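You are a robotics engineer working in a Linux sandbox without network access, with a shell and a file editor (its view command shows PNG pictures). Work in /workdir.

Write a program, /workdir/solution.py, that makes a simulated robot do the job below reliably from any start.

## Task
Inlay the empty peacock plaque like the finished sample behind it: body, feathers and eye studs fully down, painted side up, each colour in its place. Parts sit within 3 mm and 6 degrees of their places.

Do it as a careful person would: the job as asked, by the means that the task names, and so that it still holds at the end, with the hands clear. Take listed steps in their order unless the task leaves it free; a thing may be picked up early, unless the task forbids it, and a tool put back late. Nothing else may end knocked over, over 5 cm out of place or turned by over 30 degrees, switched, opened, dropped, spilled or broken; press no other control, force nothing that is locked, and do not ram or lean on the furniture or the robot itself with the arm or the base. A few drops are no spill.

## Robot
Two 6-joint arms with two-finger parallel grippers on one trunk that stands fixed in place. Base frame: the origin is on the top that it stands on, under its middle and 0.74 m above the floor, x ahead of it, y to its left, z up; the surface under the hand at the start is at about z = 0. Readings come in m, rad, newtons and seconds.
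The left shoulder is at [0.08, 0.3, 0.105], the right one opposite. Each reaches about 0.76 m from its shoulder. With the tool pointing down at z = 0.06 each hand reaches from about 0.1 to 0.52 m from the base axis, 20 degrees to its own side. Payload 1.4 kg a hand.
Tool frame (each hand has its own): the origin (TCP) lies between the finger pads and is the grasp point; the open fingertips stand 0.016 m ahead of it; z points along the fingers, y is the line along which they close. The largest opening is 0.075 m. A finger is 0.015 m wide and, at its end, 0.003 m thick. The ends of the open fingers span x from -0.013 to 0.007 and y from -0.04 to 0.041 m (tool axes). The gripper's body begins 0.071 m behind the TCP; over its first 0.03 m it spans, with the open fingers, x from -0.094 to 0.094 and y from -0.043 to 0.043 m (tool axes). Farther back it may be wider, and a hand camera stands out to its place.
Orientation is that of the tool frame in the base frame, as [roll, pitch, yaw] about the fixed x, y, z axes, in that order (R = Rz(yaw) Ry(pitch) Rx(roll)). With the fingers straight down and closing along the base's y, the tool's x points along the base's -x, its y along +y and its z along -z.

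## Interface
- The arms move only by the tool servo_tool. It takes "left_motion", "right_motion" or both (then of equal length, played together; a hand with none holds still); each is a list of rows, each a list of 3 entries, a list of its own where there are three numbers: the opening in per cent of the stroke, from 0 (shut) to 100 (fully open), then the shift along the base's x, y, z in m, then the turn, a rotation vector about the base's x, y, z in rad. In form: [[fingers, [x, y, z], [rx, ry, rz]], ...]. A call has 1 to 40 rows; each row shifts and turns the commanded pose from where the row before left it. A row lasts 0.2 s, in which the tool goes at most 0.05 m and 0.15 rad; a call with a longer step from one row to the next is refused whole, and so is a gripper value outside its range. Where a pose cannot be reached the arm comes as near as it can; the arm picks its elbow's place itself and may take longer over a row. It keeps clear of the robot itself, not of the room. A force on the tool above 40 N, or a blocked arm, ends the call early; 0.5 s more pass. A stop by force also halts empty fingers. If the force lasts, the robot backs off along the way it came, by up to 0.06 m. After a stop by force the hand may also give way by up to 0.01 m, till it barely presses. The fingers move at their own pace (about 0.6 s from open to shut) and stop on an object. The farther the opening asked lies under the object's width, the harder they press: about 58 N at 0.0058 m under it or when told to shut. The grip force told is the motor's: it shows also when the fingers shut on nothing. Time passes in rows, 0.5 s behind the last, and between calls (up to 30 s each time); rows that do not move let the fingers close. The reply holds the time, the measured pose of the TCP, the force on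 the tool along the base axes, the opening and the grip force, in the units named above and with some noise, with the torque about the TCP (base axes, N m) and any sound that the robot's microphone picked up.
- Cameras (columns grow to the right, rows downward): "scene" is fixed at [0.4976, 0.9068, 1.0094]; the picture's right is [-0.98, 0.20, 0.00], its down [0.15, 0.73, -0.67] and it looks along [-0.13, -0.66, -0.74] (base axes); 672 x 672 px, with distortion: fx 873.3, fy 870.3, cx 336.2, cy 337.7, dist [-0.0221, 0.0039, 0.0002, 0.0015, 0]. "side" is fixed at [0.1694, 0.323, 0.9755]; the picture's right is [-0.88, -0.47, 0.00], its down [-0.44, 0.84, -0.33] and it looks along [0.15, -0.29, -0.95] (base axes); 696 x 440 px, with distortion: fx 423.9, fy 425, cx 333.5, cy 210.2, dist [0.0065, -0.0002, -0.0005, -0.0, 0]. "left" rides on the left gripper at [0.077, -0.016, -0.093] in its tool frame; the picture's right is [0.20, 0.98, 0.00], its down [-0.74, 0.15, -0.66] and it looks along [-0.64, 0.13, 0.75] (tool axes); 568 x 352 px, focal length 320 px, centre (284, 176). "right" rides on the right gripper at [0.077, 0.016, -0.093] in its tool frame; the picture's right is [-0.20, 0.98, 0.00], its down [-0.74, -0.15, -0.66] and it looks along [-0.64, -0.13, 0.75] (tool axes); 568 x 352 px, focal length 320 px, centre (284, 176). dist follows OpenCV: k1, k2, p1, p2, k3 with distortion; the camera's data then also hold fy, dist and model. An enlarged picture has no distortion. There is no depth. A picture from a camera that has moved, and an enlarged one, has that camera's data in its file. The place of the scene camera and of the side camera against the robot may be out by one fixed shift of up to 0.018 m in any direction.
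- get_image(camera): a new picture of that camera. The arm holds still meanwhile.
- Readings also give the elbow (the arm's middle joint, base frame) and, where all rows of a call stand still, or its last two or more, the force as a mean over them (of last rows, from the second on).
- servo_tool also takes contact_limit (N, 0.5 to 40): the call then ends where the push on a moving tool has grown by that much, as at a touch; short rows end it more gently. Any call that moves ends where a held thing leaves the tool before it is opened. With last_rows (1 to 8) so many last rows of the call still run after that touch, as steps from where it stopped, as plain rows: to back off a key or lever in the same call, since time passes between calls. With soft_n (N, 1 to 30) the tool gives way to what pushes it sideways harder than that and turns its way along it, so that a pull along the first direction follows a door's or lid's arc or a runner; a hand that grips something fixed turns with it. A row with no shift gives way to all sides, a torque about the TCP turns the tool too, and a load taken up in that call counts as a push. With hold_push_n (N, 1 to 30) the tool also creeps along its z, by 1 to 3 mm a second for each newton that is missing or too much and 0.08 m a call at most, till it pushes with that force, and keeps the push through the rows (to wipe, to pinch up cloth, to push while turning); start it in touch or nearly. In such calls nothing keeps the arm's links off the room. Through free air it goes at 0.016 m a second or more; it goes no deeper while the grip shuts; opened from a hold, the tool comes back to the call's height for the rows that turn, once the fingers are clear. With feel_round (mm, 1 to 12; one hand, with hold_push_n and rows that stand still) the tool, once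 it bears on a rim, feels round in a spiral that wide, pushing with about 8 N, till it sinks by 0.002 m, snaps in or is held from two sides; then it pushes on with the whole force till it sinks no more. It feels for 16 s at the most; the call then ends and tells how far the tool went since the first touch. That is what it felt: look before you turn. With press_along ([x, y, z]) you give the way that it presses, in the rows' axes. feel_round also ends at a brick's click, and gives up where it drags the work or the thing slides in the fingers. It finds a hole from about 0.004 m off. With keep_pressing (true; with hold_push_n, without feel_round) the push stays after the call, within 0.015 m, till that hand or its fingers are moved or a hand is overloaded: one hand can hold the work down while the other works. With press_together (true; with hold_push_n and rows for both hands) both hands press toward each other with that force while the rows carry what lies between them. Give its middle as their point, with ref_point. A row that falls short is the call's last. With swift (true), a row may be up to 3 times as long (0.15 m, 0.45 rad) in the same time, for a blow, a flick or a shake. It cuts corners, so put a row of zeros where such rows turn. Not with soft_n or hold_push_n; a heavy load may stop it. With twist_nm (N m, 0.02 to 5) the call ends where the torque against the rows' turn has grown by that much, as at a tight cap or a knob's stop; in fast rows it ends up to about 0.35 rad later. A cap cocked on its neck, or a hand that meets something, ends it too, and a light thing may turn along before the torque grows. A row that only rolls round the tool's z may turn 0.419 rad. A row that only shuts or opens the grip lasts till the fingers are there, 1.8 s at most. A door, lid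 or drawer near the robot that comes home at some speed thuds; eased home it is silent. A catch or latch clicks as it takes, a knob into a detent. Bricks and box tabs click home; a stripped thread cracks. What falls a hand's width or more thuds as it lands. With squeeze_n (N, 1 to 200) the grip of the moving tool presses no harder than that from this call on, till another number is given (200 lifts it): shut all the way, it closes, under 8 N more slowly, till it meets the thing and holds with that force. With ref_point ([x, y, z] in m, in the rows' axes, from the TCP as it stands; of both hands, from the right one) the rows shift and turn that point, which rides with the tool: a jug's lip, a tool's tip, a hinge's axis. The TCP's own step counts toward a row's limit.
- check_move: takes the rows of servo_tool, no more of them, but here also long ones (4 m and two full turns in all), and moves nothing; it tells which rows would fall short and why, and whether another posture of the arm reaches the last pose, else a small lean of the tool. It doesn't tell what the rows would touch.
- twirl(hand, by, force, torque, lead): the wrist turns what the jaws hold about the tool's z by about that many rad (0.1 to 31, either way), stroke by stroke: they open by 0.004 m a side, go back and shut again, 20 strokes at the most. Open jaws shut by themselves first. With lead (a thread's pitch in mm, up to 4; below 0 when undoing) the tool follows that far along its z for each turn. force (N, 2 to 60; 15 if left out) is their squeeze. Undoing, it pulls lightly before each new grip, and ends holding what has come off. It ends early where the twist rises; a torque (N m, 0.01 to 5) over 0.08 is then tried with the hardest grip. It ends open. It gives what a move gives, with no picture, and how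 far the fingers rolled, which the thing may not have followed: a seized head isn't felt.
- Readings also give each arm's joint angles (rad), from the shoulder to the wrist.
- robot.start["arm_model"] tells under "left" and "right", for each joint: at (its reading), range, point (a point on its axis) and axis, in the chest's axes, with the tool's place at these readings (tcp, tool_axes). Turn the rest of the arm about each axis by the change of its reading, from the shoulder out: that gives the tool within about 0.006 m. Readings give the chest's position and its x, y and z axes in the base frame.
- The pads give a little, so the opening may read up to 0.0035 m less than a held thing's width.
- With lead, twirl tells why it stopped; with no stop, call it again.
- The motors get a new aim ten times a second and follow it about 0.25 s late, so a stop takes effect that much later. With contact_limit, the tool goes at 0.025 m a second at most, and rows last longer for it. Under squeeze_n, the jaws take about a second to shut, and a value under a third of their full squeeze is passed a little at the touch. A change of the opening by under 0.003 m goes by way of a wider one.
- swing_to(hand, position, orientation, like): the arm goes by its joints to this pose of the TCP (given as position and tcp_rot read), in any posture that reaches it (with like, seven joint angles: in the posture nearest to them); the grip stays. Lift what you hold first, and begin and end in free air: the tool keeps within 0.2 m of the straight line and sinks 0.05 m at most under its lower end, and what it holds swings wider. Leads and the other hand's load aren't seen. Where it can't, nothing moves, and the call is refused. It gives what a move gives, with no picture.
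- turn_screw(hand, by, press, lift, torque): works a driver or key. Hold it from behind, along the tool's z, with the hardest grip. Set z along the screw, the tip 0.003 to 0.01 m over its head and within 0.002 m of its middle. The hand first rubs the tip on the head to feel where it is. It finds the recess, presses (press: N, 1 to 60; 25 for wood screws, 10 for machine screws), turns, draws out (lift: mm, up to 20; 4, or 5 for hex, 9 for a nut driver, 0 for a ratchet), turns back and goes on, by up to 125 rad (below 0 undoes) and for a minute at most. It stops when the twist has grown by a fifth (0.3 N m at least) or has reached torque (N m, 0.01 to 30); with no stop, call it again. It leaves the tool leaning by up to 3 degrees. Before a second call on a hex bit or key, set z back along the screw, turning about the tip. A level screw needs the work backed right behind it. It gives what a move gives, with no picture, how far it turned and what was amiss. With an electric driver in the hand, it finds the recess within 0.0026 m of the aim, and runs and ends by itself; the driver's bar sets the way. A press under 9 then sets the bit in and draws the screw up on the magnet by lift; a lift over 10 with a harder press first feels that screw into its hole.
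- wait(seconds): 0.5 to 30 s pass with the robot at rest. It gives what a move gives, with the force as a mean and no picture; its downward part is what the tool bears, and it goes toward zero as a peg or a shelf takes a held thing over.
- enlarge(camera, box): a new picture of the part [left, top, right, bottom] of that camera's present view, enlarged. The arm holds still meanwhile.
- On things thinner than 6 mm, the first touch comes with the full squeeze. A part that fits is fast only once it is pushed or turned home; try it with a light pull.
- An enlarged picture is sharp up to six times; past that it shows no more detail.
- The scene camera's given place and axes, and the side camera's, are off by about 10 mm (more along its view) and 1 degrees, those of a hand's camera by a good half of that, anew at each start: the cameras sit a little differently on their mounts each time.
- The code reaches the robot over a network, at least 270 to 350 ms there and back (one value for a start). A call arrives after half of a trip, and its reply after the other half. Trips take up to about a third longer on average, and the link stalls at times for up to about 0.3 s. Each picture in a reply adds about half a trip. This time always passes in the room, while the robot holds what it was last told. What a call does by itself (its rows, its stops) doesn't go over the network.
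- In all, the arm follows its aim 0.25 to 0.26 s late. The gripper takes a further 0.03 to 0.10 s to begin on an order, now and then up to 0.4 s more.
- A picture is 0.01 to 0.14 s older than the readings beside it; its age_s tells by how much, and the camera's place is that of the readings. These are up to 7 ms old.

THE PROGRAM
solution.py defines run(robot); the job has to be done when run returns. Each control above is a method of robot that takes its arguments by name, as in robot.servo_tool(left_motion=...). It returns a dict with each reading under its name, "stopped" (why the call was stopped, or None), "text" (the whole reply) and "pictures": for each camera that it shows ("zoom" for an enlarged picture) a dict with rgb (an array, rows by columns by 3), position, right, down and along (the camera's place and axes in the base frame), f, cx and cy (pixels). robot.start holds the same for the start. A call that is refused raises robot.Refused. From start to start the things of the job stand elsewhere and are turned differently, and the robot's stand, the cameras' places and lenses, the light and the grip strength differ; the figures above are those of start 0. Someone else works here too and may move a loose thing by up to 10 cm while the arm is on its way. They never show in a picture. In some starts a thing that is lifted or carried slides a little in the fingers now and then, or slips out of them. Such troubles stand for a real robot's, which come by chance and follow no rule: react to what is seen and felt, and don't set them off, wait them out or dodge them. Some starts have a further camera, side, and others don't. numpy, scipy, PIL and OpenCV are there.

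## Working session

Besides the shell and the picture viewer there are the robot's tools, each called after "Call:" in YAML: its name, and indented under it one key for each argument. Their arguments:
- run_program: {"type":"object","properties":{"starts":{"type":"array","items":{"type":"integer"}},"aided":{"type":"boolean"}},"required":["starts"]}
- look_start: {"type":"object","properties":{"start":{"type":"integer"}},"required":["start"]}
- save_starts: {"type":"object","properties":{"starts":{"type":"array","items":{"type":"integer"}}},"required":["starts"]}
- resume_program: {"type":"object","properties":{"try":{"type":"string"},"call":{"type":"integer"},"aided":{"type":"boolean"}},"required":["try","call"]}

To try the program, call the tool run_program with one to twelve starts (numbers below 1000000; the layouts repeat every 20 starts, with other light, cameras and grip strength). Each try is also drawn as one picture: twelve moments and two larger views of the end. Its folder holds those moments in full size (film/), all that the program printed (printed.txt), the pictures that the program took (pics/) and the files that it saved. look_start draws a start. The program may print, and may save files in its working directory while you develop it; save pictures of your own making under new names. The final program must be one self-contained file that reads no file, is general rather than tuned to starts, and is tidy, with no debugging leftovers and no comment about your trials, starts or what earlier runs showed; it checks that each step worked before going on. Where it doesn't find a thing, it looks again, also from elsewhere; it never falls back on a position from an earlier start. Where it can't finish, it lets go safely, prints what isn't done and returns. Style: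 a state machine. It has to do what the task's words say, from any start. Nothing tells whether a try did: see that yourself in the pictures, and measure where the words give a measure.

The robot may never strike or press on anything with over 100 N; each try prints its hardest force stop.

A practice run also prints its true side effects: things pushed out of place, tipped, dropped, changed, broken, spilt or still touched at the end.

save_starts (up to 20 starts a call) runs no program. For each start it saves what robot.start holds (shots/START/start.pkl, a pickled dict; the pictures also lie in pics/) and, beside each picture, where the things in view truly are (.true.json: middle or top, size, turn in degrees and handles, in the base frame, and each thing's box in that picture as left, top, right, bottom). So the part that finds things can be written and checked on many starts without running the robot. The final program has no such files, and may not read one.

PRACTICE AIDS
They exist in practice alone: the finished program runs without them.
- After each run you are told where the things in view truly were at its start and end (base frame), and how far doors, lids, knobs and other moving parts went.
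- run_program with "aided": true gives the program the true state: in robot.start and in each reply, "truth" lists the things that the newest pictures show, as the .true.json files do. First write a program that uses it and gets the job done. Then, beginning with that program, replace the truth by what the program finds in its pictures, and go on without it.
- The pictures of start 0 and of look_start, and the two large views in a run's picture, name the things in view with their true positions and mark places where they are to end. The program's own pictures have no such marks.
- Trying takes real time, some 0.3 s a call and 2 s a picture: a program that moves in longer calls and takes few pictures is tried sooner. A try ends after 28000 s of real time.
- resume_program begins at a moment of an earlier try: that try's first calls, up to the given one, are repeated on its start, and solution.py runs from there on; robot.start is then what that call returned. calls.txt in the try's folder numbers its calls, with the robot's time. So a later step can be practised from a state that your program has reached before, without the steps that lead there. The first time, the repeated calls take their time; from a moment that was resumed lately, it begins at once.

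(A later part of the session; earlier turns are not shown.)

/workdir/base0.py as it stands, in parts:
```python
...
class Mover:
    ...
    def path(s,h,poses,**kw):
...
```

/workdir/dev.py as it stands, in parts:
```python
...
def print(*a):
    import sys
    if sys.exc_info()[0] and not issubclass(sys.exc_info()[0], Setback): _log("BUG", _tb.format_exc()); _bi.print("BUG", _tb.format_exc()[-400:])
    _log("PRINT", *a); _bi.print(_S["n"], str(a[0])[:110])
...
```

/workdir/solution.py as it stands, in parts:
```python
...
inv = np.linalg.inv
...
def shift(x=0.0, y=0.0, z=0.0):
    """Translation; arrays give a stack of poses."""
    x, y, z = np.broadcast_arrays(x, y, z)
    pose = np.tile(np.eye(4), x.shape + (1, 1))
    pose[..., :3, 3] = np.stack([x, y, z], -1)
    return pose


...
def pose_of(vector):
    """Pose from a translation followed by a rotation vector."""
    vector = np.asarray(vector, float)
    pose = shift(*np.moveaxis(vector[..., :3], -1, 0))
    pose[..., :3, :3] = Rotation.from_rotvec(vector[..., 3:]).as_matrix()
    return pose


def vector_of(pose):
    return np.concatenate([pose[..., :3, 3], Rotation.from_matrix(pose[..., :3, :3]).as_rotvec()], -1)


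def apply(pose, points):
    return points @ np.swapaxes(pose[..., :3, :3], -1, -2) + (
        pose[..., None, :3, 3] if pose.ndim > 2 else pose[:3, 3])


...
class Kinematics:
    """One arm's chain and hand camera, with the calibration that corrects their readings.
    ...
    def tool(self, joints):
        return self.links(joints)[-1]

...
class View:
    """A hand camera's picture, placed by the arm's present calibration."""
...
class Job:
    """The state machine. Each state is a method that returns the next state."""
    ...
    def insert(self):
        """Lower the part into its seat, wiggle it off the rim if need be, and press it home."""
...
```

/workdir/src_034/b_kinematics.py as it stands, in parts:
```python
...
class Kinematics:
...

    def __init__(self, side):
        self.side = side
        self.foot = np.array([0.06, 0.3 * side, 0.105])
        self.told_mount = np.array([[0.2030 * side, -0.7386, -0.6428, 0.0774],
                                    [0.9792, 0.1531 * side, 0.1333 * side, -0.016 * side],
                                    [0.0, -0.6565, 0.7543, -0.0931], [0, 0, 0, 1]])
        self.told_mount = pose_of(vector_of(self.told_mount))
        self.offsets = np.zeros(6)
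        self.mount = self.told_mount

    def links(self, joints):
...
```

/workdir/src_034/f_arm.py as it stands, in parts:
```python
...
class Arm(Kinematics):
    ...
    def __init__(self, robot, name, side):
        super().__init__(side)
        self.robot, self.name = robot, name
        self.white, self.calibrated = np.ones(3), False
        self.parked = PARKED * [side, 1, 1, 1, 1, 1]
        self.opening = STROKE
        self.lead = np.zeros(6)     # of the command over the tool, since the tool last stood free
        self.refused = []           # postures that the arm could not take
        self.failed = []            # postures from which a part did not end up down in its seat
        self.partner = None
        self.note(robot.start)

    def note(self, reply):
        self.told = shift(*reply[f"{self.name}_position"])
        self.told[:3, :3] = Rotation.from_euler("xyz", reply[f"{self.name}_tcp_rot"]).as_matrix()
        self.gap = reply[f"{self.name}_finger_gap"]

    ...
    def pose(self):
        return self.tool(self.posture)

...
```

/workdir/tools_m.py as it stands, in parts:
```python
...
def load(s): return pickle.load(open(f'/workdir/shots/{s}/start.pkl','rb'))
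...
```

```bash
cd /workdir && cat > t62.py <<'EOF'
from ds import *
import re, os
from scipy.spatial.transform import Rotation
for r in ['018_start137','025_start205','025_start214','025_start228','025_start232','025_start233','025_start235','025_start236','025_start238','032_start334','036_start357']:
    s=pickle.load(open(f'shots/{r.split("start")[1]}/start.pkl','rb')); dev0={}
    for name,side in (('left',1),('right',-1)):
        T=shift(*s[name+'_position']); T[:3,:3]=Rotation.from_euler('xyz',s[name+'_tcp_rot']).as_matrix()
        dev0[name[0]]=(apply(inv(T),np.array(s['pictures'][name]['position']))-Kinematics(side).told_mount[:3,3])*1e3
    L=open(f'runs/{r}/dev.txt').read().splitlines(); last={}; D={'l':[],'r':[]}
    for l in L:
        m=re.match(r'\[ *(\d+).*?\]   servo (\w) .*-> \[(.*?)\]',l)
        if m: last[m[2]]=np.array(m[3].split(),float)/1e3
        m=re.match(r'\[ *(\d+).*?\]   look (\w)',l)
        f=m and f'runs/{r}/ov/{int(m[1]):04d}.pkl'
        if m and m[2] in last and os.path.exists(f):
            d=pickle.load(open(f,'rb'))
            K=Kinematics(d['side']); T=K.tool(d['reading'])
            D[m[2]].append(T[:3,:3].T@(T[:3,3]-last[m[2]])*1e3)
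    for h in 'lr':
        if D[h]: print(r,h,len(D[h]),'start',dev0[h],'run median',np.median(D[h],0),'sd',np.std(D[h],0))
EOF
python3 t62.py; grep -n "get_image" exp*.py | head -5; grep -l "get_image" runs/00[1-6]*/solution.py; sed -n 1,12p runs/001*/printed.txt | cut -c1-900
```

```text
018_start137 l 112 start [ 0.97 -0.44  0.13] run median [ 0.54 -0.26 -0.15] sd [0.78 0.86 0.46]
018_start137 r 61 start [-0.27  0.57  0.37] run median [-0.13  0.1   0.14] sd [0.39 0.31 0.22]
025_start205 l 57 start [-0.67 -0.3   0.29] run median [-0.45 -0.33 -0.09] sd [0.54 0.77 0.28]
025_start205 r 43 start [0.34 0.24 0.2 ] run median [0.22 0.15 0.06] sd [0.37 0.58 0.29]
025_start214 l 38 start [ 0.82  0.22 -0.11] run median [ 0.37 -0.19 -0.27] sd [0.43 0.63 0.32]
025_start214 r 52 start [-0.44  0.35 -0.04] run median [-0.11  0.16 -0.07] sd [0.38 0.36 0.22]
025_start228 l 61 start [-0.59 -0.54 -0.07] run median [-0.36 -0.56 -0.01] sd [0.53 0.74 0.34]
025_start228 r 45 start [ 0.36 -0.11 -0.15] run median [0.05 0.08 0.05] sd [0.24 0.29 0.2 ]
025_start232 l 47 start [-1.16 -0.18 -0.3 ] run median [-0.48 -0.36 -0.08] sd [0.54 0.69 0.26]
025_start232 r 48 start [0.11 0.06 0.09] run median [0.26 0.15 0.02] sd [0.43 0.45 0.3 ]
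025_start233 l 54 start [-0.51 -0.52  0.09] run median [-0.27 -0.53 -0.19] sd [0.47 0.48 0.27]
025_start233 r 46 start [0.41 0.03 0.21] run median [ 0.17  0.11 -0.11] sd [0.25 0.27 0.19]
025_start235 l 31 start [-0.51  0.02  0.18] run median [-0.29 -0.27 -0.15] sd [0.35 0.52 0.29]
025_start235 r 65 start [ 0.34 -0.15  0.04] run median [ 0.21 -0.19 -0.07] sd [0.47 0.37 0.26]
025_start236 l 44 start [-0.28 -0.58 -0.3 ] run median [-0.44 -0.27 -0.  ] sd [0.51 0.5  0.25]
025_start236 r 50 start [ 0.04 -0.41  0.74] run median [-0.33  0.18  0.89] sd [0.44 0.43 0.25]
025_start238 l 28 start [ 0.92 -0.4  -0.35] run median [ 0.19 -0.46 -0.15] sd [0.62 0.74 0.3 ]
025_start238 r 67 start [ 0.17  0.2  -0.11] run median [-0.03  0.32  0.11] sd [0.35 0.32 0.25]
032_start334 l 45 start [ 0.72 -0.47 -0.31] run median [ 0.34 -0.44 -0.17] sd [0.72 0.42 0.22]
032_start334 r 58 start [-0.23  0.28  0.12] run median [ 0.05  0.2  -0.  ] sd [0.26 0.31 0.22]
036_start357 l 125 start [ 2.86 -1.65  2.29] run median [ 3.04 -0.77  2.13] sd [0.65 0.38 0.21]
036_start357 r 31 start [ 0.16  0.46 -0.19] run median [0.18 0.26 0.06] sd [0.51 0.28 0.33]
runs/002_start2/solution.py
runs/003_start2/solution.py
runs/003_start3/solution.py
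runs/003_start5/solution.py
runs/003_start7/solution.py
runs/004_start5/solution.py
runs/005_start12/solution.py
runs/006_start0/solution.pysed: can't read runs/001*/printed.txt: No such file or directory
```

```bash
cd /workdir && python3 - <<'EOF'
import re
def sub(f,a,b):
    s=open(f).read(); assert s.count(a)==1,(f,a); open(f,'w').write(s.replace(a,b))
sub('src/b_kinematics.py','''    def __init__(self, side):
        self.side = side
        self.foot = np.array([0.06, 0.3 * side, 0.105])
        self.told_mount = np.array([[0.2030 * side, -0.7386, -0.6428, 0.0774],
                                    [0.9792, 0.1531 * side, 0.1333 * side, -0.016 * side],
                                    [0.0, -0.6565, 0.7543, -0.0931], [0, 0, 0, 1]])
        self.told_mount = pose_of(vector_of(self.told_mount))
        self.offsets = np.zeros(6)
        self.mount = self.told_mount
''','''    def __init__(self, side, camera_place):
        self.side = side
        self.foot = np.array([0.06, 0.3 * side, 0.105])
        mount = shift(*camera_place)
        mount[:3, :3] = [[0.2030 * side, -0.7386, -0.6428],
                         [0.9792, 0.1531 * side, 0.1333 * side],
                         [0.0, -0.6565, 0.7543]]
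        self.mount = self.told_mount = pose_of(vector_of(mount))
        self.offsets = np.zeros(6)
''')
sub('src/f_arm.py','''        super().__init__(side)
        self.robot, self.name = robot, name
''','''        self.robot, self.name = robot, name
        self.note(robot.start)
        super().__init__(side, apply(inv(self.told), np.array(robot.start["pictures"][name]["position"])))
''')
sub('src/f_arm.py','''        self.partner = None
        self.note(robot.start)
''','''        self.partner = None
''')
EOF
grep -n "Kinematics(" src/*.py; python3 build.py final && python3 unused.py; diff final_034.py solution.py
python3 - <<'EOF'
import pickle, sys, numpy as np
sys.path.insert(0,'/workdir')
import solution as S
class R: 
    class Refused(Exception): pass
for n in (0,357,231,218):
    r=R(); r.start=pickle.load(open(f'/workdir/shots/{n}/start.pkl','rb'))
    j=S.Job(r)
    for a in j.arms:
        v=S.View(a,r.start['pictures'][a.name],a.gap)
        print(n,a.name,np.round(a.told_mount[:3,3]*1e3,1),np.round((v.tool[:3,3]-a.pose[:3,3])*1e3,2))
EOF
```

```text
never loaded: [('survey', 1886), ('choose', 1923), ('examine', 1941), ('approach', 1952), ('drag', 1984), ('unhook', 1996), ('carry', 2032), ('set_down', 2041), ('align', 2063), ('insert', 2088), ('release', 2115), ('check', 2119), ('search', 2145), ('recover', 2160), ('abandon', 2185), ('inspect', 2203), ('finish', 2250), ('_', 557)]
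hides {'eye', 'margin'}
long lines []
[]
281c281
<     def __init__(self, side):
---
>     def __init__(self, side, camera_place):
284,287c284,288
<         self.told_mount = np.array([[0.2030 * side, -0.7386, -0.6428, 0.0774],
<                                     [0.9792, 0.1531 * side, 0.1333 * side, -0.016 * side],
<                                     [0.0, -0.6565, 0.7543, -0.0931], [0, 0, 0, 1]])
<         self.told_mount = pose_of(vector_of(self.told_mount))
---
>         mount = shift(*camera_place)
>         mount[:3, :3] = [[0.2030 * side, -0.7386, -0.6428],
>                          [0.9792, 0.1531 * side, 0.1333 * side],
>                          [0.0, -0.6565, 0.7543]]
>         self.mount = self.told_mount = pose_of(vector_of(mount))
289d289
<         self.mount = self.told_mount
1099d1098
<         super().__init__(side)
1100a1100,1101
>         self.note(robot.start)
>         super().__init__(side, apply(inv(self.told), np.array(robot.start["pictures"][name]["position"])))
1108d1108
<         self.note(robot.start)
0 left [ 77.6 -16.1 -93.1] [-0.05  0.06 -0.04]
0 right [ 77.3  16.3 -93.3] [ 0.    0.04 -0.01]
357 left [ 80.3 -17.7 -90.8] [0.09 0.13 0.1 ]
357 right [ 77.6  16.5 -93.3] [0.13 0.08 0.09]
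231 left [ 74.7 -14.9 -89.2] [-0.12 -0.23 -0.14]
231 right [ 77.3  15.9 -93.1] [-0.02 -0.24  0.02]
218 left [ 78.3 -16.7 -93.2] [-0.04  0.05 -0.02]
218 right [ 79.6  16.8 -91.2] [0.07 0.14 0.03]
```

```bash
cd /workdir && cp solution.py final_037.py && cp -r src src_037
```

```text
(no output)
```

Call:
run_program:
  starts: [357,360,361,362,363,364,365,366,367,368,369]

```text
start 357: the program ran to its end; ended at 1254 s after 532 calls; force stops 0; side effects: none; picture: runs/038_start357/film.png
truly, at the start (base frame, m): peacock body middle [0.469, -0.161, 0.01], turned -136.0 degrees; tail feather middle [0.595, 0.3, 0.01], turned 174.0 degrees; eye stud middle [0.472, -0.246, 0.016], turned -116.0 degrees; tail feather middle [0.35, -0.168, 0.01], turned 162.0 degrees; eye stud middle [0.227, -0.245, 0.016], turned -115.0 degrees; tail feather middle [0.178, 0.317, 0.01], turned 32.0 degrees; eye stud middle [0.346, -0.3, 0.016], turned -122.0 degrees; tail feather middle [0.164, -0.069, 0.01], turned 177.0 degrees; eye stud middle [0.551, -0.277, 0.016], turned -81.0 degrees; tail feather middle [0.442, 0.364, 0.01], turned -4.0 degrees; eye stud middle [0.33, -0.357, 0.016], turned -59.0 degrees; tail feather middle [0.29, 0.327, 0.01], turned 18.0 degrees; eye stud middle [0.291, -0.28, 0.016], turned -24.0 degrees; lotus petal middle [0.293, 0.499, 0.053], turned -90.0 degrees; empty peacock plaque middle [0.364, 0.08, 0.02], turned -90.0 degrees; plaque jig middle [0.364, 0.08, 0.009], turned -90.0 degrees
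truly, at the end (base frame, m): peacock body middle [0.31, 0.081, 0.03], turned -90.0 degrees; tail feather middle [0.412, 0.053, 0.03], turned -107.0 degrees; eye stud middle [0.392, -0.003, 0.036], turned -180.0 degrees; tail feather middle [0.333, -0.018, 0.03], turned -170.0 degrees; eye stud middle [0.424, 0.049, 0.036], turned 148.0 degrees; tail feather middle [0.412, 0.109, 0.03], turned -74.0 degrees; eye stud middle [0.424, 0.113, 0.036], turned 60.0 degrees; tail feather middle [0.333, 0.18, 0.03], turned -9.0 degrees; eye stud middle [0.392, 0.166, 0.036], turned 131.0 degrees; tail feather middle [0.384, 0.007, 0.03], turned -138.0 degrees; eye stud middle [0.336, 0.191, 0.036], turned 64.0 degrees; tail feather middle [0.384, 0.156, 0.03], turned -42.0 degrees; eye stud middle [0.335, -0.03, 0.036], turned 15.0 degrees; lotus petal middle [0.293, 0.499, 0.053], turned -90.0 degrees; lotus petal middle [0.293, 0.575, 0.053], turned -90.0 degrees; lotus petal middle [0.413, 0.533, 0.053], turned -90.0 degrees

start 360: the program ran to its end; ended at 1130 s after 467 calls; force stops 0; side effects: none; picture: runs/038_start360/film.png
truly, at the start (base frame, m): peacock body middle [0.51, -0.184, 0.01], turned -79.0 degrees; tail feather middle [0.497, 0.356, 0.01], turned -11.0 degrees; eye stud middle [0.613, -0.164, 0.016], turned -127.0 degrees; tail feather middle [0.392, -0.159, 0.01], turned -10.0 degrees; eye stud middle [0.337, -0.28, 0.016], turned -71.0 degrees; tail feather middle [0.159, 0.248, 0.01], turned -153.0 degrees; eye stud middle [0.31, -0.166, 0.016], turned -117.0 degrees; tail feather middle [0.213, -0.195, 0.01], turned 154.0 degrees; eye stud middle [0.59, -0.249, 0.016], turned -97.0 degrees; tail feather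 middle [0.408, 0.341, 0.01], turned 17.0 degrees; eye stud middle [0.25, -0.289, 0.016], turned -54.0 degrees; tail feather middle [0.312, 0.387, 0.01], turned 25.0 degrees; eye stud middle [0.423, -0.345, 0.016], turned -126.0 degrees; lotus petal middle [0.293, 0.499, 0.053], turned -90.0 degrees; empty peacock plaque middle [0.364, 0.08, 0.02], turned -90.0 degrees; plaque jig middle [0.364, 0.08, 0.009], turned -90.0 degrees
truly, at the end (base frame, m): peacock body middle [0.311, 0.08, 0.03], turned -90.0 degrees; tail feather middle [0.335, 0.179, 0.03], turned -10.0 degrees; eye stud middle [0.337, 0.191, 0.036], turned -28.0 degrees; tail feather middle [0.385, 0.156, 0.03], turned -43.0 degrees; eye stud middle [0.426, 0.049, 0.036], turned -145.0 degrees; tail feather middle [0.385, 0.006, 0.03], turned -138.0 degrees; eye stud middle [0.337, -0.032, 0.036], turned -108.0 degrees; tail feather middle [0.413, 0.052, 0.03], turned -107.0 degrees; eye stud middle [0.394, 0.164, 0.036], turned 11.0 degrees; tail feather middle [0.414, 0.108, 0.03], turned -74.0 degrees; eye stud middle [0.393, -0.003, 0.036], turned 95.0 degrees; tail feather middle [0.334, -0.019, 0.03], turned -170.0 degrees; eye stud middle [0.426, 0.112, 0.036], turned 27.0 degrees; lotus petal middle [0.293, 0.499, 0.053], turned -90.0 degrees; lotus petal middle [0.293, 0.575, 0.053], turned -90.0 degrees; lotus petal middle [0.413, 0.533, 0.053], turned -90.0 degrees

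start 361: the program ran to its end; ended at 958 s after 411 calls; force stops 0; side effects: none; picture: runs/038_start361/film.png
truly, at the start (base frame, m): peacock body middle [0.498, -0.06, 0.01], turned -117.0 degrees; tail feather middle [0.503, 0.425, 0.01], turned 50.0 degrees; eye stud middle [0.524, -0.154, 0.016], turned -69.0 degrees; tail feather middle [0.345, -0.088, 0.01], turned -154.0 degrees; eye stud middle [0.234, -0.13, 0.016], turned -62.0 degrees; tail feather middle [0.162, 0.443, 0.01], turned 8.0 degrees; eye stud middle [0.413, -0.106, 0.016], turned -91.0 degrees; tail feather middle [0.189, -0.039, 0.01], turned -162.0 degrees; eye stud middle [0.594, -0.165, 0.016], turned 41.0 degrees; tail feather middle [0.404, 0.441, 0.01], turned 0.0 degrees; eye stud middle [0.117, -0.163, 0.016], turned 0.0 degrees; tail feather middle [0.249, 0.458, 0.01], turned -9.0 degrees; eye stud middle [0.267, -0.078, 0.016], turned -103.0 degrees; empty peacock plaque middle [0.364, 0.18, 0.02], turned -90.0 degrees; plaque jig middle [0.364, 0.18, 0.009], turned -90.0 degrees; finished sample middle [0.586, 0.187, 0.121], turned -89.0 degrees
truly, at the end (base frame, m): peacock body middle [0.31, 0.179, 0.03], turned -90.0 degrees; tail feather middle [0.413, 0.152, 0.03], turned -106.0 degrees; eye stud middle [0.392, 0.096, 0.036], turned -41.0 degrees; tail feather middle [0.333, 0.08, 0.03], turned -171.0 degrees; eye stud middle [0.391, 0.264, 0.036], turned -119.0 degrees; tail feather middle [0.384, 0.105, 0.03], turned -138.0 degrees; eye stud middle [0.335, 0.068, 0.036], turned 132.0 degrees; tail feather middle [0.334, 0.278, 0.03], turned -10.0 degrees; eye stud middle [0.425, 0.149, 0.036], turned 99.0 degrees; tail feather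 middle [0.412, 0.206, 0.03], turned -74.0 degrees; eye stud middle [0.335, 0.292, 0.036], turned -23.0 degrees; tail feather middle [0.383, 0.254, 0.03], turned -42.0 degrees; eye stud middle [0.424, 0.21, 0.036], turned -115.0 degrees; lotus petal middle [0.293, 0.599, 0.053], turned -90.0 degrees; lotus petal middle [0.293, 0.675, 0.053], turned -90.0 degrees; lotus petal middle [0.413, 0.633, 0.053], turned -90.0 degrees

start 362: the program ran to its end; ended at 1261 s after 542 calls; force stops 0; side effects: none; picture: runs/038_start362/film.png
truly, at the start (base frame, m): peacock body middle [0.549, -0.223, 0.01], turned -89.0 degrees; tail feather middle [0.542, 0.315, 0.01], turned 24.0 degrees; eye stud middle [0.464, -0.253, 0.016], turned -72.0 degrees; tail feather middle [0.378, -0.227, 0.01], turned 82.0 degrees; eye stud middle [0.265, -0.311, 0.016], turned -62.0 degrees; tail feather middle [0.145, 0.284, 0.01], turned 1.0 degrees; eye stud middle [0.361, -0.286, 0.016], turned -107.0 degrees; tail feather middle [0.137, -0.139, 0.01], turned -31.0 degrees; eye stud middle [0.471, -0.373, 0.016], turned -91.0 degrees; tail feather middle [0.441, 0.301, 0.01], turned -174.0 degrees; eye stud middle [0.208, -0.335, 0.016], turned -59.0 degrees; tail feather middle [0.284, 0.274, 0.01], turned -9.0 degrees; eye stud middle [0.429, -0.303, 0.016], turned 132.0 degrees; lotus petal middle [0.293, 0.449, 0.053], turned -90.0 degrees; lotus petal middle [0.413, 0.483, 0.053], turned -90.0 degrees; petal rack middle [0.347, 0.525, 0.014], turned -90.0 degrees
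truly, at the end (base frame, m): peacock body middle [0.311, 0.03, 0.03], turned -90.0 degrees; tail feather middle [0.335, 0.129, 0.03], turned -10.0 degrees; eye stud middle [0.337, 0.142, 0.036], turned -33.0 degrees; tail feather middle [0.335, -0.068, 0.03], turned -170.0 degrees; eye stud middle [0.426, -0.001, 0.036], turned -135.0 degrees; tail feather middle [0.414, 0.058, 0.03], turned -74.0 degrees; eye stud middle [0.426, 0.061, 0.036], turned -123.0 degrees; tail feather middle [0.415, 0.003, 0.03], turned -106.0 degrees; eye stud middle [0.393, 0.114, 0.036], turned -25.0 degrees; tail feather middle [0.384, -0.044, 0.03], turned -138.0 degrees; eye stud middle [0.393, -0.053, 0.036], turned 84.0 degrees; tail feather middle [0.385, 0.105, 0.03], turned -42.0 degrees; eye stud middle [0.337, -0.081, 0.036], turned 168.0 degrees; lotus petal middle [0.293, 0.449, 0.053], turned -90.0 degrees; lotus petal middle [0.293, 0.525, 0.053], turned -90.0 degrees; lotus petal middle [0.413, 0.483, 0.053], turned -90.0 degrees
the teal part is not down in the seat of feather 3
choose: no way is found to take the teal part

start 363: the program ran to its end; ended at 1133 s after 486 calls; force stops 0; side effects: none; picture: runs/038_start363/film.png
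truly, at the start (base frame, m): peacock body middle [0.607, -0.113, 0.01], turned -86.0 degrees; tail feather middle [0.514, 0.367, 0.01], turned -21.0 degrees; eye stud middle [0.442, -0.145, 0.016], turned -51.0 degrees; tail feather middle [0.34, -0.202, 0.01], turned -163.0 degrees; eye stud middle [0.465, -0.241, 0.016], turned 29.0 degrees; tail feather middle [0.226, 0.329, 0.01], turned -146.0 degrees; eye stud middle [0.522, -0.172, 0.016], turned -61.0 degrees; tail feather middle [0.16, -0.075, 0.01], turned -109.0 degrees; eye stud middle [0.526, -0.24, 0.016], turned -74.0 degrees; tail feather middle [0.418, 0.357, 0.01], turned 11.0 degrees; eye stud middle [0.269, -0.305, 0.016], turned -121.0 degrees; tail feather middle [0.321, 0.371, 0.01], turned -21.0 degrees; eye stud middle [0.43, -0.285, 0.016], turned -68.0 degrees; lotus petal middle [0.293, 0.499, 0.053], turned -90.0 degrees; empty peacock plaque middle [0.364, 0.08, 0.02], turned -90.0 degrees; plaque jig middle [0.364, 0.08, 0.009], turned -90.0 degrees
truly, at the end (base frame, m): peacock body middle [0.311, 0.081, 0.03], turned -90.0 degrees; tail feather middle [0.414, 0.053, 0.03], turned -106.0 degrees; eye stud middle [0.336, 0.192, 0.036], turned 55.0 degrees; tail feather middle [0.336, -0.018, 0.03], turned -170.0 degrees; eye stud middle [0.392, 0.164, 0.036], turned 154.0 degrees; tail feather middle [0.413, 0.109, 0.03], turned -74.0 degrees; eye stud middle [0.338, -0.032, 0.036], turned -143.0 degrees; tail feather middle [0.334, 0.18, 0.03], turned -10.0 degrees; eye stud middle [0.426, 0.049, 0.036], turned 176.0 degrees; tail feather middle [0.385, 0.006, 0.03], turned -138.0 degrees; eye stud middle [0.393, -0.003, 0.036], turned 20.0 degrees; tail feather middle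 [0.384, 0.155, 0.03], turned -42.0 degrees; eye stud middle [0.425, 0.112, 0.036], turned 155.0 degrees; lotus petal middle [0.293, 0.499, 0.053], turned -90.0 degrees; lotus petal middle [0.293, 0.575, 0.053], turned -90.0 degrees; lotus petal middle [0.413, 0.533, 0.053], turned -90.0 degrees

start 364: the program ran to its end; ended at 1200 s after 517 calls; force stops 0; side effects: none; picture: runs/038_start364/film.png
truly, at the start (base frame, m): peacock body middle [0.425, -0.066, 0.01], turned 37.0 degrees; tail feather middle [0.47, 0.491, 0.01], turned -1.0 degrees; eye stud middle [0.575, -0.034, 0.016], turned -62.0 degrees; tail feather middle [0.338, -0.106, 0.01], turned -179.0 degrees; eye stud middle [0.319, -0.203, 0.016], turned -135.0 degrees; tail feather middle [0.147, 0.457, 0.01], turned 78.0 degrees; eye stud middle [0.505, -0.111, 0.016], turned -81.0 degrees; tail feather middle [0.183, -0.074, 0.01], turned -160.0 degrees; eye stud middle [0.351, -0.257, 0.016], turned -102.0 degrees; tail feather middle [0.395, 0.435, 0.01], turned -1.0 degrees; eye stud middle [0.263, -0.152, 0.016], turned -84.0 degrees; tail feather middle [0.276, 0.415, 0.01], turned -37.0 degrees; eye stud middle [0.451, -0.164, 0.016], turned 46.0 degrees; empty peacock plaque middle [0.364, 0.18, 0.02], turned -90.0 degrees; plaque jig middle [0.364, 0.18, 0.009], turned -90.0 degrees; finished sample middle [0.637, 0.232, 0.121], turned -91.0 degrees
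truly, at the end (base frame, m): peacock body middle [0.311, 0.18, 0.03], turned -90.0 degrees; tail feather middle [0.414, 0.152, 0.03], turned -107.0 degrees; eye stud middle [0.337, 0.29, 0.036], turned 34.0 degrees; tail feather middle [0.334, 0.081, 0.03], turned -171.0 degrees; eye stud middle [0.426, 0.148, 0.036], turned -33.0 degrees; tail feather middle [0.383, 0.105, 0.03], turned -138.0 degrees; eye stud middle [0.427, 0.211, 0.036], turned -92.0 degrees; tail feather middle [0.335, 0.278, 0.03], turned -10.0 degrees; eye stud middle [0.394, 0.264, 0.036], turned 8.0 degrees; tail feather middle [0.414, 0.208, 0.03], turned -75.0 degrees; eye stud middle [0.392, 0.096, 0.036], turned -86.0 degrees; tail feather middle [0.385, 0.254, 0.03], turned -42.0 degrees; eye stud middle [0.336, 0.069, 0.036], turned -92.0 degrees; lotus petal middle [0.293, 0.599, 0.053], turned -90.0 degrees; lotus petal middle [0.293, 0.675, 0.053], turned -90.0 degrees; lotus petal middle [0.413, 0.633, 0.053], turned -90.0 degrees
align: a pose is out of reach
align: a pose is out of reach
the yellow part is not where it was

start 365: the program ran to its end; ended at 1139 s after 481 calls; force stops 0; side effects: none; picture: runs/038_start365/film.png
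truly, at the start (base frame, m): peacock body middle [0.419, -0.12, 0.01], turned -91.0 degrees; tail feather middle [0.555, 0.402, 0.01], turned -14.0 degrees; eye stud middle [0.527, -0.186, 0.016], turned -89.0 degrees; tail feather middle [0.326, -0.137, 0.01], turned -177.0 degrees; eye stud middle [0.299, -0.288, 0.016], turned -115.0 degrees; tail feather middle [0.165, 0.397, 0.01], turned -17.0 degrees; eye stud middle [0.488, -0.17, 0.016], turned -87.0 degrees; tail feather middle [0.159, -0.002, 0.01], turned -172.0 degrees; eye stud middle [0.587, -0.196, 0.016], turned 83.0 degrees; tail feather middle [0.478, 0.396, 0.01], turned 16.0 degrees; eye stud middle [0.365, -0.246, 0.016], turned -153.0 degrees; tail feather middle [0.291, 0.364, 0.01], turned 3.0 degrees; eye stud middle [0.458, -0.268, 0.016], turned -96.0 degrees; empty peacock plaque middle [0.364, 0.13, 0.02], turned -90.0 degrees; plaque jig middle [0.364, 0.13, 0.009], turned -90.0 degrees; finished sample middle [0.629, 0.152, 0.121], turned -83.0 degrees
truly, at the end (base frame, m): peacock body middle [0.311, 0.131, 0.03], turned -90.0 degrees; tail feather middle [0.414, 0.103, 0.03], turned -106.0 degrees; eye stud middle [0.336, 0.242, 0.036], turned -85.0 degrees; tail feather middle [0.334, 0.031, 0.03], turned -170.0 degrees; eye stud middle [0.393, 0.215, 0.036], turned 7.0 degrees; tail feather middle [0.413, 0.158, 0.03], turned -74.0 degrees; eye stud middle [0.336, 0.019, 0.036], turned -176.0 degrees; tail feather middle [0.334, 0.23, 0.03], turned -9.0 degrees; eye stud middle [0.426, 0.099, 0.036], turned 114.0 degrees; tail feather middle [0.384, 0.057, 0.03], turned -138.0 degrees; eye stud middle [0.392, 0.047, 0.036], turned 129.0 degrees; tail feather middle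 [0.384, 0.206, 0.03], turned -42.0 degrees; eye stud middle [0.425, 0.162, 0.036], turned 10.0 degrees; lotus petal middle [0.293, 0.549, 0.053], turned -90.0 degrees; lotus petal middle [0.293, 0.625, 0.053], turned -90.0 degrees; lotus petal middle [0.413, 0.583, 0.053], turned -90.0 degrees

start 366: the program ran to its end; ended at 913 s after 399 calls; force stops 0; side effects: none; picture: runs/038_start366/film.png
truly, at the start (base frame, m): peacock body middle [0.623, -0.134, 0.01], turned 154.0 degrees; tail feather middle [0.496, 0.336, 0.01], turned 16.0 degrees; eye stud middle [0.517, -0.267, 0.016], turned -100.0 degrees; tail feather middle [0.464, -0.216, 0.01], turned 172.0 degrees; eye stud middle [0.356, -0.367, 0.016], turned -116.0 degrees; tail feather middle [0.226, 0.288, 0.01], turned -4.0 degrees; eye stud middle [0.408, -0.206, 0.016], turned -114.0 degrees; tail feather middle [0.328, -0.22, 0.01], turned -146.0 degrees; eye stud middle [0.515, -0.365, 0.016], turned 11.0 degrees; tail feather middle [0.42, 0.313, 0.01], turned 0.0 degrees; eye stud middle [0.225, -0.294, 0.016], turned -98.0 degrees; tail feather middle [0.349, 0.301, 0.01], turned 5.0 degrees; eye stud middle [0.292, -0.34, 0.016], turned -65.0 degrees; lotus petal middle [0.293, 0.449, 0.053], turned -90.0 degrees; lotus petal middle [0.413, 0.483, 0.053], turned -90.0 degrees; petal rack middle [0.347, 0.525, 0.014], turned -90.0 degrees
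truly, at the end (base frame, m): peacock body middle [0.311, 0.031, 0.03], turned -90.0 degrees; tail feather middle [0.335, 0.129, 0.03], turned -10.0 degrees; eye stud middle [0.394, -0.053, 0.036], turned -44.0 degrees; tail feather middle [0.335, -0.068, 0.03], turned -171.0 degrees; eye stud middle [0.427, 0.0, 0.036], turned 42.0 degrees; tail feather middle [0.414, 0.059, 0.03], turned -74.0 degrees; eye stud middle [0.337, -0.081, 0.036], turned -91.0 degrees; tail feather middle [0.415, 0.003, 0.03], turned -106.0 degrees; eye stud middle [0.394, 0.115, 0.036], turned -77.0 degrees; tail feather middle [0.385, -0.044, 0.03], turned -138.0 degrees; eye stud middle [0.337, 0.141, 0.036], turned -156.0 degrees; tail feather middle [0.385, 0.106, 0.03], turned -43.0 degrees; eye stud middle [0.426, 0.062, 0.036], turned -124.0 degrees; lotus petal middle [0.293, 0.449, 0.053], turned -90.0 degrees; lotus petal middle [0.293, 0.525, 0.053], turned -90.0 degrees; lotus petal middle [0.413, 0.483, 0.053], turned -90.0 degrees

start 367: the program ran to its end; ended at 1035 s after 454 calls; force stops 0; side effects: none; picture: runs/038_start367/film.png
truly, at the start (base frame, m): peacock body middle [0.561, -0.167, 0.01], turned -143.0 degrees; tail feather middle [0.481, 0.304, 0.01], turned 25.0 degrees; eye stud middle [0.47, -0.293, 0.016], turned -65.0 degrees; tail feather middle [0.399, -0.214, 0.01], turned 169.0 degrees; eye stud middle [0.371, -0.352, 0.016], turned 78.0 degrees; tail feather middle [0.228, 0.308, 0.01], turned 11.0 degrees; eye stud middle [0.313, -0.225, 0.016], turned -128.0 degrees; tail feather middle [0.163, -0.117, 0.01], turned 174.0 degrees; eye stud middle [0.485, -0.343, 0.016], turned -120.0 degrees; tail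 feather middle [0.402, 0.274, 0.01], turned 0.0 degrees; eye stud middle [0.15, -0.303, 0.016], turned -55.0 degrees; tail feather middle [0.338, 0.342, 0.01], turned -6.0 degrees; eye stud middle [0.548, -0.258, 0.016], turned -170.0 degrees; lotus petal middle [0.293, 0.449, 0.053], turned -90.0 degrees; lotus petal middle [0.413, 0.483, 0.053], turned -90.0 degrees; petal rack middle [0.347, 0.525, 0.014], turned -90.0 degrees
truly, at the end (base frame, m): peacock body middle [0.31, 0.029, 0.03], turned -90.0 degrees; tail feather middle [0.334, 0.128, 0.03], turned -10.0 degrees; eye stud middle [0.336, 0.14, 0.036], turned -3.0 degrees; tail feather middle [0.333, -0.069, 0.03], turned -170.0 degrees; eye stud middle [0.425, -0.002, 0.036], turned -118.0 degrees; tail feather middle [0.413, 0.056, 0.03], turned -74.0 degrees; eye stud middle [0.336, -0.081, 0.036], turned -104.0 degrees; tail feather middle [0.413, 0.001, 0.03], turned -106.0 degrees; eye stud middle [0.392, 0.112, 0.036], turned -29.0 degrees; tail feather middle [0.384, -0.045, 0.03], turned -138.0 degrees; eye stud middle [0.392, -0.055, 0.036], turned 120.0 degrees; tail feather middle [0.384, 0.103, 0.03], turned -42.0 degrees; eye stud middle [0.426, 0.06, 0.036], turned -109.0 degrees; lotus petal middle [0.293, 0.449, 0.053], turned -90.0 degrees; lotus petal middle [0.413, 0.483, 0.053], turned -90.0 degrees; petal rack middle [0.347, 0.525, 0.014], turned -90.0 degrees
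grip: the right arm fell short of a pose
the orange part is not where it was

start 368: the program ran to its end; ended at 1152 s after 480 calls; force stops 0; side effects: none; picture: runs/038_start368/film.png
truly, at the start (base frame, m): peacock body middle [0.43, -0.176, 0.01], turned -130.0 degrees; tail feather middle [0.57, 0.344, 0.01], turned 20.0 degrees; eye stud middle [0.522, -0.138, 0.016], turned -22.0 degrees; tail feather middle [0.343, -0.194, 0.01], turned 179.0 degrees; eye stud middle [0.459, -0.26, 0.016], turned -99.0 degrees; tail feather middle [0.205, 0.317, 0.01], turned 22.0 degrees; eye stud middle [0.325, -0.272, 0.016], turned -118.0 degrees; tail feather middle [0.273, -0.187, 0.01], turned 173.0 degrees; eye stud middle [0.549, -0.296, 0.016], turned -125.0 degrees; tail feather middle [0.423, 0.381, 0.01], turned 29.0 degrees; eye stud middle [0.166, -0.196, 0.016], turned -110.0 degrees; tail feather middle [0.312, 0.327, 0.01], turned -8.0 degrees; eye stud middle [0.363, -0.339, 0.016], turned -110.0 degrees; lotus petal middle [0.293, 0.499, 0.053], turned -90.0 degrees; empty peacock plaque middle [0.364, 0.08, 0.02], turned -90.0 degrees; lotus petal middle [0.413, 0.533, 0.053], turned -90.0 degrees
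truly, at the end (base frame, m): peacock body middle [0.31, 0.079, 0.03], turned -90.0 degrees; tail feather middle [0.333, 0.178, 0.03], turned -10.0 degrees; eye stud middle [0.391, -0.005, 0.036], turned 9.0 degrees; tail feather middle [0.333, -0.02, 0.03], turned -170.0 degrees; eye stud middle [0.424, 0.048, 0.036], turned 129.0 degrees; tail feather middle [0.412, 0.107, 0.03], turned -74.0 degrees; eye stud middle [0.424, 0.11, 0.036], turned -56.0 degrees; tail feather middle [0.412, 0.051, 0.03], turned -106.0 degrees; eye stud middle [0.392, 0.163, 0.036], turned 90.0 degrees; tail feather middle [0.383, 0.004, 0.03], turned -138.0 degrees; eye stud middle [0.334, 0.191, 0.036], turned -75.0 degrees; tail feather middle [0.383, 0.154, 0.03], turned -42.0 degrees; eye stud middle [0.335, -0.031, 0.036], turned -71.0 degrees; lotus petal middle [0.293, 0.499, 0.053], turned -90.0 degrees; lotus petal middle [0.293, 0.575, 0.053], turned -90.0 degrees; lotus petal middle [0.413, 0.533, 0.053], turned -90.0 degrees
the teal part is not down in the seat of feather 3

start 369: the program ran to its end; ended at 1058 s after 456 calls; force stops 0; side effects: none; picture: runs/038_start369/film.png
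truly, at the start (base frame, m): peacock body middle [0.511, -0.136, 0.01], turned -78.0 degrees; tail feather middle [0.494, 0.411, 0.01], turned 18.0 degrees; eye stud middle [0.536, -0.07, 0.016], turned -80.0 degrees; tail feather middle [0.355, -0.12, 0.01], turned -138.0 degrees; eye stud middle [0.267, -0.15, 0.016], turned -93.0 degrees; tail feather middle [0.184, 0.334, 0.01], turned 25.0 degrees; eye stud middle [0.335, -0.236, 0.016], turned -64.0 degrees; tail feather middle [0.126, -0.036, 0.01], turned 146.0 degrees; eye stud middle [0.513, -0.292, 0.016], turned 61.0 degrees; tail feather middle [0.394, 0.416, 0.01], turned -3.0 degrees; eye stud middle [0.141, -0.174, 0.016], turned -101.0 degrees; tail feather middle [0.313, 0.405, 0.01], turned 6.0 degrees; eye stud middle [0.439, -0.281, 0.016], turned 26.0 degrees; empty peacock plaque middle [0.364, 0.13, 0.02], turned -90.0 degrees; plaque jig middle [0.364, 0.13, 0.009], turned -90.0 degrees; finished sample middle [0.637, 0.244, 0.121], turned -91.0 degrees
truly, at the end (base frame, m): peacock body middle [0.311, 0.13, 0.03], turned -90.0 degrees; tail feather middle [0.335, 0.228, 0.03], turned -10.0 degrees; eye stud middle [0.393, 0.046, 0.036], turned -54.0 degrees; tail feather middle [0.384, 0.204, 0.03], turned -42.0 degrees; eye stud middle [0.393, 0.214, 0.036], turned -95.0 degrees; tail feather middle [0.384, 0.055, 0.03], turned -138.0 degrees; eye stud middle [0.425, 0.161, 0.036], turned 29.0 degrees; tail feather middle [0.413, 0.102, 0.03], turned -106.0 degrees; eye stud middle [0.425, 0.098, 0.036], turned 148.0 degrees; tail feather middle [0.414, 0.157, 0.03], turned -75.0 degrees; eye stud middle [0.337, 0.241, 0.036], turned -140.0 degrees; tail feather middle [0.333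, 0.031, 0.03], turned -171.0 degrees; eye stud middle [0.335, 0.019, 0.036], turned 5.0 degrees; lotus petal middle [0.293, 0.549, 0.053], turned -90.0 degrees; lotus petal middle [0.293, 0.625, 0.053], turned -90.0 degrees; lotus petal middle [0.413, 0.583, 0.053], turned -90.0 degrees
```

```bash
cd /workdir; cat ends.py; python3 ends.py f38a '038_start36[0-4]'; python3 ends.py f38b '038_start36[5-9]'; python3 ends.py f38c '038_start357'; ls viz/f38*; for s in 357 360 361 362 363 364 365 366 367 368 369; do echo "== $s"; cat runs/038_start$s/printed.txt; done
```

```text
"""ends.py NAME RUNGLOB... : end frame crop + last hand pictures"""
import sys,glob,os
from PIL import Image,ImageDraw
name=sys.argv[1]
runs=[r for g in sys.argv[2:] for r in sorted(glob.glob('runs/'+g))]
W,H=426,264
sheet=Image.new('RGB',(3*W+0,H*len(runs)))
for i,r in enumerate(runs):
    f=sorted(glob.glob(r+'/film/11_*'))[0]
    im=Image.open(f).convert('RGB').crop((225,90,405,250)).resize((int(H*180/160),H),Image.LANCZOS)
    sheet.paste(im,(0,i*H))
    pics=sorted((p for p in glob.glob(r+'/pics/*.png') if 'zoom' not in p),key=lambda p:int(os.path.basename(p).split('_')[0]))
    for j,p in enumerate(pics[-2:]):
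        sheet.paste(Image.open(p).convert('RGB').resize((W,H),Image.LANCZOS),((j+1)*W,i*H))
    ImageDraw.Draw(sheet).text((305,i*H+4),r[5:],fill='yellow')
sheet.save('viz/'+name+'.png')
viz/f38a.png
viz/f38b.png
viz/f38c.png
== 357
== 360
== 361
== 362
the teal part is not down in the seat of feather 3
choose: no way is found to take the teal part
== 363
== 364
align: a pose is out of reach
align: a pose is out of reach
the yellow part is not where it was
== 365
== 366
== 367
grip: the right arm fell short of a pose
the orange part is not where it was
== 368
the teal part is not down in the seat of feather 3
== 369
```

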